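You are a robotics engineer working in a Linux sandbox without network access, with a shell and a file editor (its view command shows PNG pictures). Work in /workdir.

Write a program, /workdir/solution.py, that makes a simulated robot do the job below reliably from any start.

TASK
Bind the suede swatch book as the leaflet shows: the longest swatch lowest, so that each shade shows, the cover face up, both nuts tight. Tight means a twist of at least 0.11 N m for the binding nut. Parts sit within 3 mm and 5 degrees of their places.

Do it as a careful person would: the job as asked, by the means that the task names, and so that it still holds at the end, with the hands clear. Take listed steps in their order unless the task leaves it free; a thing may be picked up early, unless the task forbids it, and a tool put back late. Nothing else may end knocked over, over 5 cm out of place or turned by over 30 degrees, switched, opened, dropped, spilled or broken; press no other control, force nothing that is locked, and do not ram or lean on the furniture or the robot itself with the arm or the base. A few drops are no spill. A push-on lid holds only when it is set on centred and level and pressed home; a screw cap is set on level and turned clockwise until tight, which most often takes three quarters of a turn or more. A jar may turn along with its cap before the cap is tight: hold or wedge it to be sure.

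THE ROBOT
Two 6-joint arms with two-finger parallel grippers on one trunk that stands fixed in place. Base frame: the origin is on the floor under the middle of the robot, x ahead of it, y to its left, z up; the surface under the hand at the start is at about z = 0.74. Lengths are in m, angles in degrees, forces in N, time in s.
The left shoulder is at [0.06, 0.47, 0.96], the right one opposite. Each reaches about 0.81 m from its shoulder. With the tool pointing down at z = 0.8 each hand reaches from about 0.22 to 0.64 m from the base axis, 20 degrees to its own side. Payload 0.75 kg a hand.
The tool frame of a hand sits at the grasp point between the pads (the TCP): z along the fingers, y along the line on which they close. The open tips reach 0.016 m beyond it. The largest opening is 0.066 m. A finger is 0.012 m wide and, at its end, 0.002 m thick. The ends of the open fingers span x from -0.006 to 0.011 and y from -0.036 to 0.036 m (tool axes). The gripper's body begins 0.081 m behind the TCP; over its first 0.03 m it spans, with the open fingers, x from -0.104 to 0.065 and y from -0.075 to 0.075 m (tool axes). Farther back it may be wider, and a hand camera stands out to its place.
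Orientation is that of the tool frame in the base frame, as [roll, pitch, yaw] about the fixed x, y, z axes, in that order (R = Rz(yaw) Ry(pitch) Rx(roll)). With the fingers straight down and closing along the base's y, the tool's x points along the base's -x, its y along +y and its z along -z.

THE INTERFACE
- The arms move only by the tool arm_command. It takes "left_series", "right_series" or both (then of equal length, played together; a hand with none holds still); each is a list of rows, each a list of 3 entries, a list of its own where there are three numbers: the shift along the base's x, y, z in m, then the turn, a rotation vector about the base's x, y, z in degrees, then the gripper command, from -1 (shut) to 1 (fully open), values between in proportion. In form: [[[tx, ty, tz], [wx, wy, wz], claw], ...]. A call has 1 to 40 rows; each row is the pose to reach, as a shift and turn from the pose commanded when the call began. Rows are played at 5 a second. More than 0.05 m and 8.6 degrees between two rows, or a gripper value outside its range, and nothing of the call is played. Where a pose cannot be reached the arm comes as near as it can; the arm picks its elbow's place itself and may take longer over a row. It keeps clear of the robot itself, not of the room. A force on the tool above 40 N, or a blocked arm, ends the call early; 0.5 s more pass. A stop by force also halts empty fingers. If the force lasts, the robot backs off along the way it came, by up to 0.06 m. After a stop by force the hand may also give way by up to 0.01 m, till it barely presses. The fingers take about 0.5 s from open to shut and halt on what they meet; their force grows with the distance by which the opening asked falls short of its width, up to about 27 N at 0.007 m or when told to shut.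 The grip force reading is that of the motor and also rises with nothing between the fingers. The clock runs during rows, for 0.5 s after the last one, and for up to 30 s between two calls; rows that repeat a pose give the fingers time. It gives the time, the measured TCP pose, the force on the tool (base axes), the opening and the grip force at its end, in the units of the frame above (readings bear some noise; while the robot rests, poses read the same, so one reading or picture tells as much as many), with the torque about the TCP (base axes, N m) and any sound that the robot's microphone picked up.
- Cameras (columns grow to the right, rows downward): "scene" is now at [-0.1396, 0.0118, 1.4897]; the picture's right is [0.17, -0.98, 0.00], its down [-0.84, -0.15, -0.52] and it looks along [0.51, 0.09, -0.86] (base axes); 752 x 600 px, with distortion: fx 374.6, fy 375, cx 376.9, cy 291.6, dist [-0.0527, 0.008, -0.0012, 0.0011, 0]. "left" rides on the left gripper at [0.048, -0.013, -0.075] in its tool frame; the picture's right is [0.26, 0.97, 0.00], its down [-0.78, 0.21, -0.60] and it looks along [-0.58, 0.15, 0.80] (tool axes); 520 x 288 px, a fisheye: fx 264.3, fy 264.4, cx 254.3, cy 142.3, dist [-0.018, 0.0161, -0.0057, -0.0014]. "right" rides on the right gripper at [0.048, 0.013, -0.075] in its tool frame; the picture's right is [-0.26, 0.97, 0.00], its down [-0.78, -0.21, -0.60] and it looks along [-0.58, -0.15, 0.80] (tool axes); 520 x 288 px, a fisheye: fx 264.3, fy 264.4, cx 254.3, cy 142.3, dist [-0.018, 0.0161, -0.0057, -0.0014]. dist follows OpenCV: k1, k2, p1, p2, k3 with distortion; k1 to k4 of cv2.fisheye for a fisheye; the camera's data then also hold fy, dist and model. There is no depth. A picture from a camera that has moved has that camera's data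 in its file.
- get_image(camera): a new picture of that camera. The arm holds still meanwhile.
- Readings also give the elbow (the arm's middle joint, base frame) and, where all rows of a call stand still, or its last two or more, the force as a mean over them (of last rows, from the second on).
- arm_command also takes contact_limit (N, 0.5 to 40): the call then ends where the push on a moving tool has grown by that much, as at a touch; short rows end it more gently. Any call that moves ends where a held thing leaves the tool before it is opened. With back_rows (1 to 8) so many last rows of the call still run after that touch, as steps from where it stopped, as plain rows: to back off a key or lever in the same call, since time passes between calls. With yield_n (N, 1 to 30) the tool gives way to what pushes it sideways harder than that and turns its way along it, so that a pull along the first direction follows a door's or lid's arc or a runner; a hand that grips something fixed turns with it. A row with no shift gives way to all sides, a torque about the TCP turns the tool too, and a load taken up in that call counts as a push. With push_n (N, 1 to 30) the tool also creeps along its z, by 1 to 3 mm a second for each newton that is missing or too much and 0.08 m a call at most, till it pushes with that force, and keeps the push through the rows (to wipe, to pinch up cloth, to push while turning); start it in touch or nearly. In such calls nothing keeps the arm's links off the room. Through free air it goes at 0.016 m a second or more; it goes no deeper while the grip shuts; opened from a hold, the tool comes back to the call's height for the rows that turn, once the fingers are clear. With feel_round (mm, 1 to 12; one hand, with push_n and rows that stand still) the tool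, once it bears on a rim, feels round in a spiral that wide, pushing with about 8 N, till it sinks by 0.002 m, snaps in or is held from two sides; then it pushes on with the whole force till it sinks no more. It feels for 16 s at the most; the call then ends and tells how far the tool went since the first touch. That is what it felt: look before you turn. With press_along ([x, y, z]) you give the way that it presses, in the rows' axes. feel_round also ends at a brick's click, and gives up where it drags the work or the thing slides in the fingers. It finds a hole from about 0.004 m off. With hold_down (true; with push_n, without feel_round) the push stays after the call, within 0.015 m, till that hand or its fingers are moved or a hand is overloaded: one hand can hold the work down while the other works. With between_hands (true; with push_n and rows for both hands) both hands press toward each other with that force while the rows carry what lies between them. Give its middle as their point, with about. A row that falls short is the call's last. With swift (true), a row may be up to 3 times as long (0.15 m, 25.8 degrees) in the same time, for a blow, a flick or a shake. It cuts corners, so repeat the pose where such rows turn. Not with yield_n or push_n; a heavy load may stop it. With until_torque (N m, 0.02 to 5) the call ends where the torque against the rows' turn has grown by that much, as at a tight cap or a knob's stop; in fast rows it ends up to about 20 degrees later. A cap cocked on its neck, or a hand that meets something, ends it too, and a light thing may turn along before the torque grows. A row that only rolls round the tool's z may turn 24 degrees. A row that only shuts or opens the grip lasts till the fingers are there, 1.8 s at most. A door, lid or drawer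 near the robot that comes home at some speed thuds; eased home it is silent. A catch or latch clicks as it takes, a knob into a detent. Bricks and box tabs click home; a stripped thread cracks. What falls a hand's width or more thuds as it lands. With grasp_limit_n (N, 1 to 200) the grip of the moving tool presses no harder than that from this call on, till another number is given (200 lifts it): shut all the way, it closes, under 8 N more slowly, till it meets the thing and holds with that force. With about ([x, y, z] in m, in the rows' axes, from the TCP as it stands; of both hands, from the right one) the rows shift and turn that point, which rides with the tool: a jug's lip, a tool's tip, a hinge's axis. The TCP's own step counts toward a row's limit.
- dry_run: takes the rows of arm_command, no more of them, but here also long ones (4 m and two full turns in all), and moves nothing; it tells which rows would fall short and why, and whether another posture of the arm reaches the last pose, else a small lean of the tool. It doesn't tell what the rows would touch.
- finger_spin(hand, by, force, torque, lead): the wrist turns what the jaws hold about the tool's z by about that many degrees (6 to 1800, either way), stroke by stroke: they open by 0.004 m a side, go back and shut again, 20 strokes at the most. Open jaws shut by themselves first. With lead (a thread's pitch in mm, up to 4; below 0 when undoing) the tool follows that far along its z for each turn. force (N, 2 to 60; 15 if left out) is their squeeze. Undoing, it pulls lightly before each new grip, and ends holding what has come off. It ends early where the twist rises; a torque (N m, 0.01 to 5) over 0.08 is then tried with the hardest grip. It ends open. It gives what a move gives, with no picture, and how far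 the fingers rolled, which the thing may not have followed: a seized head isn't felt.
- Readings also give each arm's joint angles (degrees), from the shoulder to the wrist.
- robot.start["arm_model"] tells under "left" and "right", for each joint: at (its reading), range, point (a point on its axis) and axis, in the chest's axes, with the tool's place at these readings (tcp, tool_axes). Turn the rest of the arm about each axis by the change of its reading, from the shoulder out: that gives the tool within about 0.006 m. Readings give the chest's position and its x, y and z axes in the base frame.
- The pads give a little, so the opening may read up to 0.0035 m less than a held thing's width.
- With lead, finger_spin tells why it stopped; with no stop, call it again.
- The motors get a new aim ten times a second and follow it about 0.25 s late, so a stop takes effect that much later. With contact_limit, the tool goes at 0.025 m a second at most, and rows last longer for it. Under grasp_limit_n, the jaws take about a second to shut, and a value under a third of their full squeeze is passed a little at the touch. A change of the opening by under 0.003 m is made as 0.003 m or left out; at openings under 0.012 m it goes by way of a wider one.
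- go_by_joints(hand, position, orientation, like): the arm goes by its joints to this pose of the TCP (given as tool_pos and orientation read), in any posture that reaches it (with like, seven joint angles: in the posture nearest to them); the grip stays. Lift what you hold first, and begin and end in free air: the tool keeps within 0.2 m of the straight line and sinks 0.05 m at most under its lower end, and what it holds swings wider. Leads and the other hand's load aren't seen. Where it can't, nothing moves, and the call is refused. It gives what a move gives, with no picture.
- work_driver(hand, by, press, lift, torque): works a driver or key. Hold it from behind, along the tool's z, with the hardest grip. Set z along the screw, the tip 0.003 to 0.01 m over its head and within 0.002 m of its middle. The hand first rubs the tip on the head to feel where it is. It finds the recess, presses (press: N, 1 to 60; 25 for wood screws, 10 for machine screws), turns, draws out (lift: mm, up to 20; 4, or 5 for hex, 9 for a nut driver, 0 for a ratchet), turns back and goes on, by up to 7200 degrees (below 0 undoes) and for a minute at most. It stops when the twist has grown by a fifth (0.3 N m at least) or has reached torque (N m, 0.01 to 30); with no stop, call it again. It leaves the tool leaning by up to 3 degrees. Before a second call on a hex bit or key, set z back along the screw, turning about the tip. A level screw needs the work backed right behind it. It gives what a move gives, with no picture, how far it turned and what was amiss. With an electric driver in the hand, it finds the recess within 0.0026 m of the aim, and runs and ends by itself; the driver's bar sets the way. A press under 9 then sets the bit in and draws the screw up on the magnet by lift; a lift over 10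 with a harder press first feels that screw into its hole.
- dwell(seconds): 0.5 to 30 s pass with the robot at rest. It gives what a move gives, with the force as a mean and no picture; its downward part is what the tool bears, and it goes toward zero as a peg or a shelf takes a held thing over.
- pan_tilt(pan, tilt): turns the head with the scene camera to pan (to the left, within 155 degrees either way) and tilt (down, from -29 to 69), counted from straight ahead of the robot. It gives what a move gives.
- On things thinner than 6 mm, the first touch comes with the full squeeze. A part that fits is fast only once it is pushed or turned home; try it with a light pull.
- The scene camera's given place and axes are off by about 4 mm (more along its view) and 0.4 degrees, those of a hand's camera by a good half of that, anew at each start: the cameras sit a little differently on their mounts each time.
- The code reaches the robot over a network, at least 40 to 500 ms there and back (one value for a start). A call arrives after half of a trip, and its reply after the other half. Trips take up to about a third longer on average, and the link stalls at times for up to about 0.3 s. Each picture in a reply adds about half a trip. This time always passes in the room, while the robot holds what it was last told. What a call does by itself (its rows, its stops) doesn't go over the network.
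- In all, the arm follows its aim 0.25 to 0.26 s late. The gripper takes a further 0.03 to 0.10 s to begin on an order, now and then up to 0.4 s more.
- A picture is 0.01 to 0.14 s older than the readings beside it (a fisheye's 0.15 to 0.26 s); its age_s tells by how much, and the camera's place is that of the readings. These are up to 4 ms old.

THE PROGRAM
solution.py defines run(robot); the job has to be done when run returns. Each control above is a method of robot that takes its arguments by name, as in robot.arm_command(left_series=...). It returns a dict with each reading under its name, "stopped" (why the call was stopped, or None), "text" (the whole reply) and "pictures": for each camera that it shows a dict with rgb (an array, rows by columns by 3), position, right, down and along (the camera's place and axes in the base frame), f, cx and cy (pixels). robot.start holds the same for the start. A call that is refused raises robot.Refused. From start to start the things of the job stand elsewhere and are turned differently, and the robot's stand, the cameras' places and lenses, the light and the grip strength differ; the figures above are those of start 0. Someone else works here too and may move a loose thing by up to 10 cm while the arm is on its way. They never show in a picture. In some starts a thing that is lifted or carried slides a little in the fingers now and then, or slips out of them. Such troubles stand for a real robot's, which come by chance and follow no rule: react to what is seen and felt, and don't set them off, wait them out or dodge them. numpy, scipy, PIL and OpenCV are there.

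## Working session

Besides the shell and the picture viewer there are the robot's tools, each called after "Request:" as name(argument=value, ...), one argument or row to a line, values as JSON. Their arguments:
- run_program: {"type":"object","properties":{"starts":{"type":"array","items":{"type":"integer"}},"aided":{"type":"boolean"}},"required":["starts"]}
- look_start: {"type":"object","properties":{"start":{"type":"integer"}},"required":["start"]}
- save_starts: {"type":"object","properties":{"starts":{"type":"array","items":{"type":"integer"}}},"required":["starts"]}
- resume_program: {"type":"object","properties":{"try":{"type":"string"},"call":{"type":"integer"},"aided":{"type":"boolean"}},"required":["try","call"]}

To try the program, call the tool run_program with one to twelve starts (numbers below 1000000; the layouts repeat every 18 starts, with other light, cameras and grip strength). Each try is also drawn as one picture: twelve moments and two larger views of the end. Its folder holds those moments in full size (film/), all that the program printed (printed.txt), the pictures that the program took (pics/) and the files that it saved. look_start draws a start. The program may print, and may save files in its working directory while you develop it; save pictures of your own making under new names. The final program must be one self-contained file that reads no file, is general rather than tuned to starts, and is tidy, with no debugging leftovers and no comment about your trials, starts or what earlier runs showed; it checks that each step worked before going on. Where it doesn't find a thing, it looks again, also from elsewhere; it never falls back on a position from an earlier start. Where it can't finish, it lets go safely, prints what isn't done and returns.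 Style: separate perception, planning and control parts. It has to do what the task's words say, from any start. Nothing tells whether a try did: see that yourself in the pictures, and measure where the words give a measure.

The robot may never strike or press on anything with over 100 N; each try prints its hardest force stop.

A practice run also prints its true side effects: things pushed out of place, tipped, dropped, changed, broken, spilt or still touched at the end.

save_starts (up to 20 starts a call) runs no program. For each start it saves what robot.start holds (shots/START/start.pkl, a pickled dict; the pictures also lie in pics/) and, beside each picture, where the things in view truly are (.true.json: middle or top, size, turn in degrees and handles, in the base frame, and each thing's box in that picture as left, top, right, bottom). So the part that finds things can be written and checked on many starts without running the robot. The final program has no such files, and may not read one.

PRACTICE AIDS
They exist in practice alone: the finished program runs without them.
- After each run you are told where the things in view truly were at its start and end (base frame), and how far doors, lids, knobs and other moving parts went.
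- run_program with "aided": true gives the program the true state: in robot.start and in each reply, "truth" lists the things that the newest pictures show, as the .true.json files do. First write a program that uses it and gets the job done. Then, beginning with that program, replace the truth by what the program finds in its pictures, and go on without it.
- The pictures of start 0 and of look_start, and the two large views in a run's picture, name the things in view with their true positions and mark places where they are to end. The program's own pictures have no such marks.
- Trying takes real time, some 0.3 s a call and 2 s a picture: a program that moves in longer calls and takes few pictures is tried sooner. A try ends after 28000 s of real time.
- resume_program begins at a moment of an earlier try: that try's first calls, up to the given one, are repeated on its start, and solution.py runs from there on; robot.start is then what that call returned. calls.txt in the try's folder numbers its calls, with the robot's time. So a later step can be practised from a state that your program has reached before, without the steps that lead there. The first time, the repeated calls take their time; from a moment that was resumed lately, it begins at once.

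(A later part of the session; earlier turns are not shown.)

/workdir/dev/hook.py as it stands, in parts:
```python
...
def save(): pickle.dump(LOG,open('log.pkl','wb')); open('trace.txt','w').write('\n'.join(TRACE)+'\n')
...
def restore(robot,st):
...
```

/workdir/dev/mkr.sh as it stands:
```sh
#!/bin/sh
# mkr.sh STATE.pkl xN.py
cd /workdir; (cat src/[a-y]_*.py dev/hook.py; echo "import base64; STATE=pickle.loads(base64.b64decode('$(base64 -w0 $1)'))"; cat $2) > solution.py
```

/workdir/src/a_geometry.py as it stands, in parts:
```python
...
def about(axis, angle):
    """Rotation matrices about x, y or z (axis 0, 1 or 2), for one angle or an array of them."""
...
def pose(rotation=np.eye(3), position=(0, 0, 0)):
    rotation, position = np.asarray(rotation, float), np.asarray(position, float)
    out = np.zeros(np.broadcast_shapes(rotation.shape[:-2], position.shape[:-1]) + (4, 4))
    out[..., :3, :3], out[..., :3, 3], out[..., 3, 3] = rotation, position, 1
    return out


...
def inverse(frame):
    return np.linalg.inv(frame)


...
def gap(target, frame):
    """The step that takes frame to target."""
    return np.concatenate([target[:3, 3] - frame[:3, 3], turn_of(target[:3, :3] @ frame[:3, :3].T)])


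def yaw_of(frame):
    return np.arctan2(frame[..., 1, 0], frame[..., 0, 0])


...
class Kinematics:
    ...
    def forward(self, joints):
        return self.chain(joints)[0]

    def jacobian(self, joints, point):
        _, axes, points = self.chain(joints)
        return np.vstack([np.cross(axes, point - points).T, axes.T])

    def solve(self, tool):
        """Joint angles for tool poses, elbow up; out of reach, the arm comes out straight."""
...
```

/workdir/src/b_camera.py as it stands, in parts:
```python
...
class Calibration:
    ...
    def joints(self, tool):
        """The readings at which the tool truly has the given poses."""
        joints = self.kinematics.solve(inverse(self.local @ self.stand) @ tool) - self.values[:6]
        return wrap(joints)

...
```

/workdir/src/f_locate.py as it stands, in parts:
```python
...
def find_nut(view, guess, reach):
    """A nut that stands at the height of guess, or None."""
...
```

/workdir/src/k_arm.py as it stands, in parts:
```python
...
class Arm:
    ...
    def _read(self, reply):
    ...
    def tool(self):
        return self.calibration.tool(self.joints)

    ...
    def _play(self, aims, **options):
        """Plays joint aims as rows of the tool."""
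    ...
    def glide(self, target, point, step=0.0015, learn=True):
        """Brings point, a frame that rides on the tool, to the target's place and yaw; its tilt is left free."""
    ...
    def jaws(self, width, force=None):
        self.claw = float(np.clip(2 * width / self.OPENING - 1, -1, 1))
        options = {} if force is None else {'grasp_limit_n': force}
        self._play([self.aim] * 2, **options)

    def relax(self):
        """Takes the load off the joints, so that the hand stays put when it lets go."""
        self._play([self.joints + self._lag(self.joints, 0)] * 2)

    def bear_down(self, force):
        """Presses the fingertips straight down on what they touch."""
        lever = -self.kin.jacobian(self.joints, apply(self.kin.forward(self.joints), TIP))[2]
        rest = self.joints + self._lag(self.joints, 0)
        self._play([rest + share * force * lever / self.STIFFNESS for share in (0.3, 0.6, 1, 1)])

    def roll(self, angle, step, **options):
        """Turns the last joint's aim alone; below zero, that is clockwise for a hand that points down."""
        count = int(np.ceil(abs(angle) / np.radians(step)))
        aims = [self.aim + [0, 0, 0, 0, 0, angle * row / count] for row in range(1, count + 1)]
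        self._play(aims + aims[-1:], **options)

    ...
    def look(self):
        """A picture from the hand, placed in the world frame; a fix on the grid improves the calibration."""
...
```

```bash
cd /workdir; tail -1 runs/032*/calls.txt; ls runs/032*/film; cat > dev/x11.py <<'E'
def tru(robot):
    T=robot.get_image(camera='left')['truth']; return [(t['centre'][2],t['yaw']) for t in T if ('nut' in t['name'] and t['centre'][2]>.76) or 'plate'==t['name'][-5:]]
def run(robot):
    job=restore(robot,STATE); H,B=job.hands,job.bench; L,R=job.arms; a=L
    N=a.N; P=pose(np.diag([1.,-1,-1]),(0,0,.0195))
    def st(tag): print(tag,((a.tool@P)[:3,3]-N[:3,3])*1000,'r%.0f tw %.2f'%(np.degrees(a.joints[5]),a.twist),'F%.0f T%.2f'%(a.force[2],a.torque[2]),[k+':'+str(v) for k,v in a.reply.items() if 'sound' in k] or '',end='')
    try:
        a._read(robot.start); TW=[]
        for n in range(2):
            if n:
                a.relax(); a.jaws(.032); a.roll(np.radians(60)-a.aim[5],20)
                for k in range(3): a.glide(N@pose(about(2,yaw_of(a.tool@P))),P,learn=False)
                a.relax(); a.jaws(0,25); a.bear_down(4); TW.append('regrip')
            hit=0
            while a.aim[5]>-2.6 and hit<2:
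                a.roll(np.radians(-10),5); TW.append((round(float(a.twist),2),float(a.torque[2]))); hit=hit+1 if a.twist>.12 else 0
            if hit==2: break
        print(TW); st('seat'); print(tru(robot))
        for k in range(12):
            if a.aim[5]<-2.9: break
            a.roll(np.radians(-4),2); st('t'); print(tru(robot) if k%2 else '')
    except Exception: print(traceback.format_exc()[-900:])
    finally: save()
E
dev/mkr.sh runs/032_start3/state.pkl dev/x11.py
```

```text
451 779.6 s get_image
00_738s.png
01_738s.png
02_738s.png
03_777s.png
04_777s.png
05_777s.png
06_777s.png
07_777s.png
08_777s.png
09_780s.png
10_780s.png
11_780s.png
```

Request:
resume_program(
  try="runs/032_start3",
  call=451,
  aided=true,
)

```text
start 3: the program ran to its end; ended at 827 s after 35 calls; force stops 0; side effects: sb red is still touched; picture: runs/033_start3/film.png
truly, at the start (base frame, m): back board middle [0.382, 0.05, 0.763], turned -90.0 degrees; brown swatch middle [0.477, -0.129, 0.758], turned -85.0 degrees; red swatch middle [0.393, 0.288, 0.758], turned -92.0 degrees; orange swatch middle [0.327, -0.143, 0.758], turned -85.0 degrees; beige swatch middle [0.543, 0.284, 0.758], turned -92.0 degrees; green swatch middle [0.318, 0.29, 0.758], turned -92.0 degrees; blue swatch middle [0.552, -0.122, 0.758], turned -85.0 degrees; grey swatch middle [0.468, 0.286, 0.758], turned -92.0 degrees; front cover middle [0.402, -0.136, 0.758], turned -85.0 degrees; binding plate middle [0.52, 0.091, 0.757], turned -103.0 degrees; binding nut middle [0.396, 0.402, 0.746], turned 162.0 degrees; binding nut middle [0.29, 0.12, 0.746], turned -153.0 degrees; swatch rack middle [0.44, -0.133, 0.748], turned -85.0 degrees; swatch rack middle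 [0.43, 0.287, 0.748], turned -92.0 degrees; plate rest middle [0.52, 0.091, 0.747], turned -103.0 degrees; swatch book leaflet middle [0.672, 0.062, 0.885], turned -91.0 degrees
truly, at the end (base frame, m): back board middle [0.374, 0.051, 0.763], turned -96.0 degrees; brown swatch middle [0.374, 0.053, 0.748], turned -96.0 degrees; red swatch middle [0.376, 0.059, 0.751], turned -96.0 degrees; orange swatch middle [0.376, 0.065, 0.755], turned -96.0 degrees; beige swatch middle [0.376, 0.071, 0.758], turned -97.0 degrees; green swatch middle [0.377, 0.077, 0.762], turned -96.0 degrees; blue swatch middle [0.377, 0.083, 0.765], turned -96.0 degrees; grey swatch middle [0.378, 0.089, 0.769], turned -96.0 degrees; front cover middle [0.379, 0.095, 0.772], turned -96.0 degrees; binding plate middle [0.38, 0.104, 0.776], turned -97.0 degrees; binding nut middle [0.396, 0.402, 0.746], turned 162.0 degrees; binding nut middle [0.383, 0.127, 0.784], turned -2.0 degrees; swatch rack middle [0.439, -0.133, 0.748], turned -85.0 degrees; plate rest middle [0.52, 0.091, 0.747], turned -103.0 degrees; swatch rack middle [0.43, 0.287, 0.748], turned -92.0 degrees; swatch book leaflet middle [0.672, 0.062, 0.885], turned -91.0 degrees
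Traceback (most recent call last):
  File "solution.py", line 1873, in run
    a.roll(np.radians(-10),5); TW.append((round(float(a.twist),2),float(a.torque[2]))); hit=hit+1 if a.twist>.12 else 0
    ~~~~~~^^^^^^^^^^^^^^^^^^^
  File "solution.py", line 1458, in roll
    self._play(aims + aims[-1:], **options)
    ~~~~~~~~~~^^^^^^^^^^^^^^^^^^^^^^^^^^^^^
  File "solution.py", line 1378, in _play
    raise Setback('the %s arm was stopped: %s' % (self.side, self.reply['stopped']))
<run_path>.Setback: the left arm was stopped: stopped in row 1 (left hand): the held thing left the tool; the commanded pose is now the measured one
```

```bash
cd /workdir; sed -i "s/except Exception: print(traceback.format_exc()\[-900:\])/except Exception: print(TW); st('exc'); a.look()/; s/TW.append((round(float(a.twist),2),float(a.torque\[2\]))); hit/TW.append('%.2f %.2f x%.1f w%.1f'%(a.twist,a.torque[2],(inverse(a.tool)@N)[0,3]*1000,a.width*1000)); hit/" dev/x11.py; dev/mkr.sh runs/032_start3/state.pkl dev/x11.py
```

```text
(no output)
```

Request:
resume_program(
  try="runs/032_start3",
  call=451,
  aided=true,
)

```text
start 3: the program ran to its end; ended at 827 s after 35 calls; force stops 0; side effects: sb red is still touched; picture: runs/034_start3/film.png
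truly, at the start (base frame, m): back board middle [0.382, 0.05, 0.763], turned -90.0 degrees; brown swatch middle [0.477, -0.129, 0.758], turned -85.0 degrees; red swatch middle [0.393, 0.288, 0.758], turned -92.0 degrees; orange swatch middle [0.327, -0.143, 0.758], turned -85.0 degrees; beige swatch middle [0.543, 0.284, 0.758], turned -92.0 degrees; green swatch middle [0.318, 0.29, 0.758], turned -92.0 degrees; blue swatch middle [0.552, -0.122, 0.758], turned -85.0 degrees; grey swatch middle [0.468, 0.286, 0.758], turned -92.0 degrees; front cover middle [0.402, -0.136, 0.758], turned -85.0 degrees; binding plate middle [0.52, 0.091, 0.757], turned -103.0 degrees; binding nut middle [0.396, 0.402, 0.746], turned 162.0 degrees; binding nut middle [0.29, 0.12, 0.746], turned -153.0 degrees; swatch rack middle [0.44, -0.133, 0.748], turned -85.0 degrees; swatch rack middle [0.43, 0.287, 0.748], turned -92.0 degrees; plate rest middle [0.52, 0.091, 0.747], turned -103.0 degrees; swatch book leaflet middle [0.672, 0.062, 0.885], turned -91.0 degrees
truly, at the end (base frame, m): back board middle [0.374, 0.051, 0.763], turned -96.0 degrees; brown swatch middle [0.374, 0.053, 0.748], turned -96.0 degrees; red swatch middle [0.376, 0.059, 0.751], turned -96.0 degrees; orange swatch middle [0.376, 0.065, 0.755], turned -96.0 degrees; beige swatch middle [0.376, 0.071, 0.758], turned -97.0 degrees; green swatch middle [0.377, 0.077, 0.762], turned -96.0 degrees; blue swatch middle [0.378, 0.083, 0.765], turned -96.0 degrees; grey swatch middle [0.378, 0.089, 0.769], turned -96.0 degrees; front cover middle [0.379, 0.095, 0.772], turned -96.0 degrees; binding plate middle [0.38, 0.104, 0.776], turned -97.0 degrees; binding nut middle [0.396, 0.402, 0.746], turned 162.0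 degrees; binding nut middle [0.383, 0.127, 0.784], turned -2.0 degrees; swatch rack middle [0.439, -0.133, 0.748], turned -85.0 degrees; plate rest middle [0.52, 0.091, 0.747], turned -103.0 degrees; swatch rack middle [0.43, 0.287, 0.748], turned -92.0 degrees; swatch book leaflet middle [0.672, 0.062, 0.885], turned -91.0 degrees
['0.04 0.10 x2.3 w18.0', '0.01 0.10 x2.3 w18.0', '0.02 0.09 x2.5 w18.0', '-0.00 0.05 x2.4 w18.0', '0.03 0.15 x2.3 w18.0', '-0.04 0.13 x2.0 w18.0', '-0.04 0.07 x1.8 w18.0', '0.04 0.14 x1.4 w18.0', '0.06 0.12 x1.1 w18.0', '-0.06 0.11 x1.0 w18.0', 'regrip', '0.02 0.09 x1.3 w18.9', '0.02 0.09 x1.3 w18.9', '0.03 0.09 x1.3 w18.9', '0.02 0.06 x1.3 w18.9', '0.09 0.17 x1.4 w18.9', '-0.00 0.12 x1.4 w18.9', '0.03 0.09 x1.0 w18.9', '0.15 0.20 x1.1 w18.9', '0.07 0.19 x0.9 w18.9', '0.07 0.25 x0.4 w18.9', '0.11 0.20 x-0.1 w18.9', '0.01 0.06 x-0.4 w18.0', '0.05 0.22 x-1.6 w18.0', '0.04 0.25 x-2.6 w18.3']
exc [ 8.3  8.5 -0.7] r-90 tw -0.06 F0 T0.00
```

View /workdir/runs/033_start3/film.png

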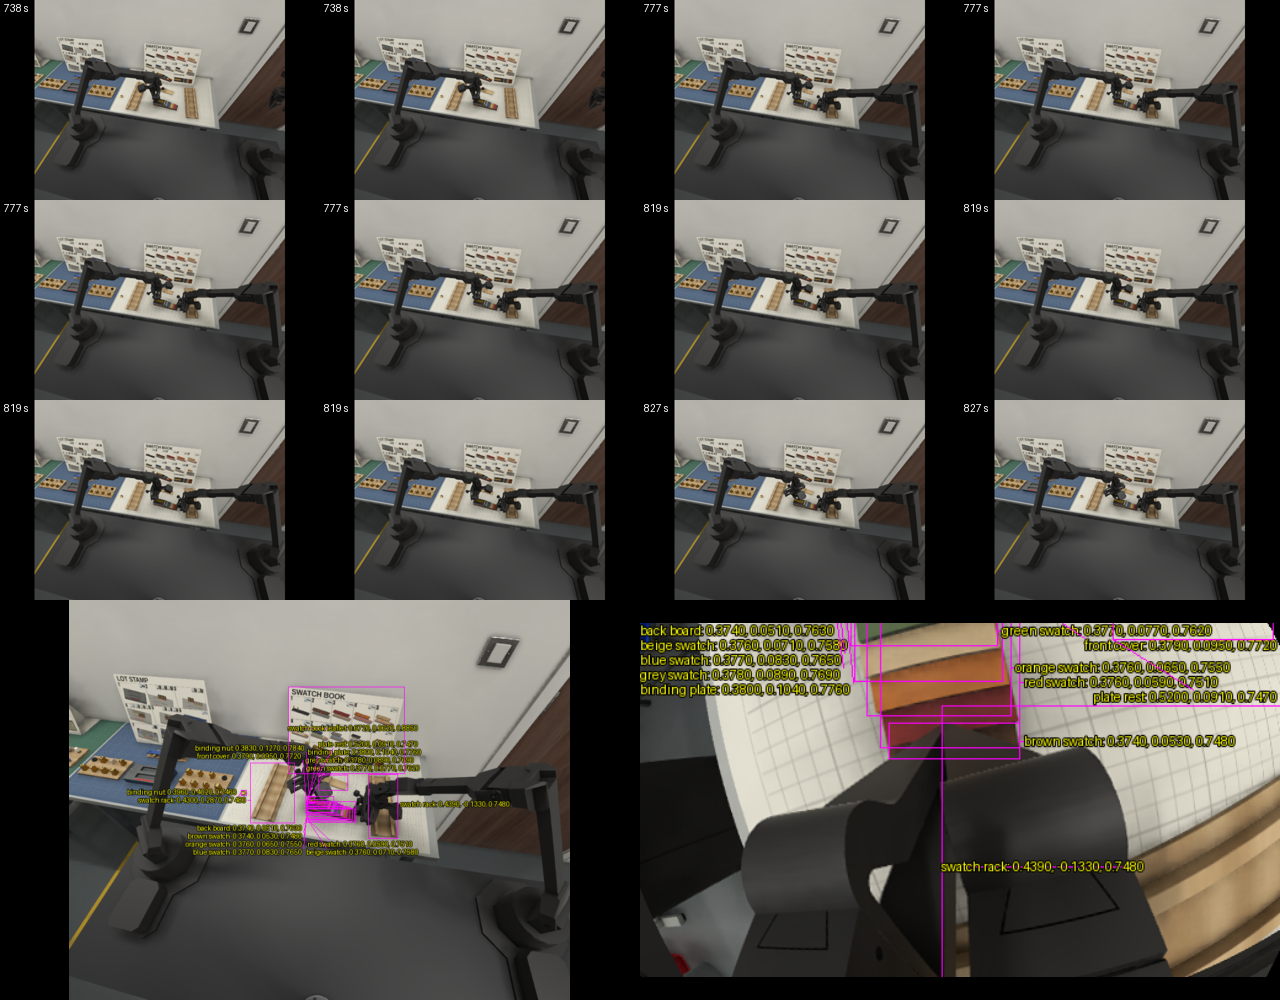

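```bash
cd /workdir; cat > dev/x11.py <<'E'
def tru(robot):
    T=robot.get_image(camera='left')['truth']; d={t['name'][-3:]:t['yaw'] for t in T if ('nut' in t['name'] and t['centre'][2]>.76) or 'plate'==t['name'][-5:]}; return (d['nut']-d['ate'])%360,d['ate']
def run(robot):
    job=restore(robot,STATE); H,B=job.hands,job.bench; L,R=job.arms; a=L
    N=a.N; P=pose(np.diag([1.,-1,-1]),(.0045,0,.0178))
    def st(tag): print(tag,(inverse(a.tool)@N)[:3,3]*1000,'r%.0f tw %.2f'%(np.degrees(a.joints[5]),a.twist),'F%.0f T%.2f w%.1f g%.0f'%(a.force[2],a.torque[2],a.width*1000,a.reply['left_finger_force']),tru(robot),[k+':'+str(v) for k,v in a.reply.items() if 'sound' in k] or '')
    def spin(angle,step):
        n=int(np.ceil(abs(angle)/step)); aims=[]; aim=a.aim.copy(); spot=(a.kin.forward(aim)@P)[:3,3]
        for i in range(n):
            aim=aim+[0,0,0,0,0,np.radians(angle)/n]; p=(a.kin.forward(aim)@P)[:3,3]
            aim[[1,3,4]]+=np.linalg.solve(a.kin.jacobian(aim,p)[:3,[1,3,4]],spot-p); aims.append(aim)
        a._play(aims+aims[-1:])
    try:
        a._read(robot.start); a.roll(np.radians(-100),8)
        a.relax(); a.jaws(.032); a.roll(np.radians(60)-a.aim[5],20); N=find_nut(a.look(),N,.003)
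        for k in range(4):
            g=N@pose(about(2,yaw_of(a.tool@P))); a.glide(g,P,learn=False)
            if np.abs(gap(g,a.tool@P)[:3]).max()<.0008: break
        a.relax(); a.jaws(0,200); st('grip'); spin(-60,6); st('t')
        for k in range(20): spin(-5,2.5); st('t')
    except Exception: print(traceback.format_exc()[-300:])
    finally: save()
E
dev/mkr.sh runs/032_start3/state.pkl dev/x11.py
```

```text
(no output)
```

Request:
resume_program(
  try="runs/032_start3",
  call=451,
  aided=true,
)

```text
start 3: the program ran to its end; ended at 827 s after 51 calls; force stops 0; side effects: sb red is still touched; sb nut1 is still touched; picture: runs/035_start3/film.png
truly, at the start (base frame, m): back board middle [0.382, 0.05, 0.763], turned -90.0 degrees; brown swatch middle [0.477, -0.129, 0.758], turned -85.0 degrees; red swatch middle [0.393, 0.288, 0.758], turned -92.0 degrees; orange swatch middle [0.327, -0.143, 0.758], turned -85.0 degrees; beige swatch middle [0.543, 0.284, 0.758], turned -92.0 degrees; green swatch middle [0.318, 0.29, 0.758], turned -92.0 degrees; blue swatch middle [0.552, -0.122, 0.758], turned -85.0 degrees; grey swatch middle [0.468, 0.286, 0.758], turned -92.0 degrees; front cover middle [0.402, -0.136, 0.758], turned -85.0 degrees; binding plate middle [0.52, 0.091, 0.757], turned -103.0 degrees; binding nut middle [0.396, 0.402, 0.746], turned 162.0 degrees; binding nut middle [0.29, 0.12, 0.746], turned -153.0 degrees; swatch rack middle [0.44, -0.133, 0.748], turned -85.0 degrees; swatch rack middle [0.43, 0.287, 0.748], turned -92.0 degrees; plate rest middle [0.52, 0.091, 0.747], turned -103.0 degrees; swatch book leaflet middle [0.672, 0.062, 0.885], turned -91.0 degrees
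truly, at the end (base frame, m): back board middle [0.376, 0.052, 0.763], turned -98.0 degrees; brown swatch middle [0.376, 0.054, 0.748], turned -98.0 degrees; red swatch middle [0.378, 0.059, 0.751], turned -98.0 degrees; orange swatch middle [0.378, 0.065, 0.755], turned -98.0 degrees; beige swatch middle [0.379, 0.071, 0.758], turned -99.0 degrees; green swatch middle [0.38, 0.077, 0.762], turned -98.0 degrees; blue swatch middle [0.381, 0.083, 0.765], turned -98.0 degrees; grey swatch middle [0.382, 0.089, 0.769], turned -98.0 degrees; front cover middle [0.382, 0.095, 0.772], turned -98.0 degrees; binding plate middle [0.384, 0.104, 0.776], turned -99.0 degrees; binding nut middle [0.396, 0.402, 0.746], turned 162.0 degrees; binding nut middle [0.388, 0.127, 0.784], turned -18.0 degrees; swatch rack middle [0.439, -0.133, 0.748], turned -85.0 degrees; plate rest middle [0.52, 0.091, 0.747], turned -103.0 degrees; swatch rack middle [0.43, 0.287, 0.748], turned -92.0 degrees; swatch book leaflet middle [0.672, 0.062, 0.885], turned -91.0 degrees
grip [ 5.2 -0.2 17.6] r61 tw -0.05 F2 T-0.04 w18.6 g33 (191.0, -98.0) 
t [ 3.8  0.5 17.7] r2 tw 0.04 F-1 T0.12 w18.6 g33 (131.0, -97.0) 
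t [ 3.8  0.6 17.7] r-3 tw 0.07 F-0 T0.14 w18.6 g33 (126.0, -97.0) 
t [ 4.1  0.5 17.6] r-8 tw 0.02 F-0 T0.08 w18.6 g33 (121.0, -97.0) 
t [ 4.1  0.6 17.9] r-13 tw 0.06 F-1 T0.10 w18.6 g33 (116.0, -97.0) 
t [ 4.3  0.5 17.9] r-18 tw 0.03 F-0 T0.16 w18.6 g33 (112.0, -98.0) 
t [ 4.4  0.5 17.8] r-23 tw 0.07 F-1 T0.19 w18.6 g33 (107.0, -98.0) 
t [ 4.4  0.6 17.6] r-28 tw 0.13 F-0 T0.23 w18.6 g33 (103.0, -98.0) 
t [ 4.6  0.4 17.6] r-33 tw 0.18 F0 T0.26 w18.6 g33 (98.0, -98.0) 
t [ 4.7 -0.3 17.6] r-38 tw 0.16 F-2 T0.32 w18.6 g33 (93.0, -98.0) 
t [ 4.6 -0.7 17.6] r-42 tw 0.22 F0 T0.34 w18.6 g33 (89.0, -98.0) 
t [ 4.1 -1.1 17.5] r-48 tw 0.20 F-1 T0.26 w18.9 g33 (89.0, -98.0) 
t [ 3.9 -1.2 17.5] r-53 tw 0.15 F0 T0.28 w18.9 g33 (90.0, -99.0) 
t [ 3.4 -1.2 17.7] r-58 tw 0.11 F-1 T0.21 w18.6 g33 (90.0, -99.0) 
t [ 2.9 -1.2 17.7] r-63 tw 0.13 F-1 T0.18 w18.3 g33 (90.0, -99.0) 
t [ 2.7 -0.9 17.6] r-68 tw 0.03 F-2 T0.10 w18.0 g33 (89.0, -98.0) 
t [ 2.6 -0.6 17.6] r-73 tw 0.07 F-2 T0.26 w17.7 g33 (89.0, -98.0) 
t [ 2.5 -0.7 17.6] r-77 tw 0.21 F-2 T0.37 w17.7 g33 (88.0, -99.0) 
t [ 2.3 -0.6 17.7] r-83 tw 0.20 F-1 T0.42 w17.7 g33 (84.0, -99.0) 
t [ 2.2 -0.6 17.9] r-88 tw 0.15 F-2 T0.44 w18.0 g33 (81.0, -99.0) 
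t [ 2.1 -0.4 17.9] r-92 tw 0.20 F-2 T0.44 w18.3 g33 (81.0, -99.0) 
t [ 2.1 -0.3 18.0] r-98 tw 0.13 F-3 T0.41 w18.6 g33 (81.0, -99.0)
```

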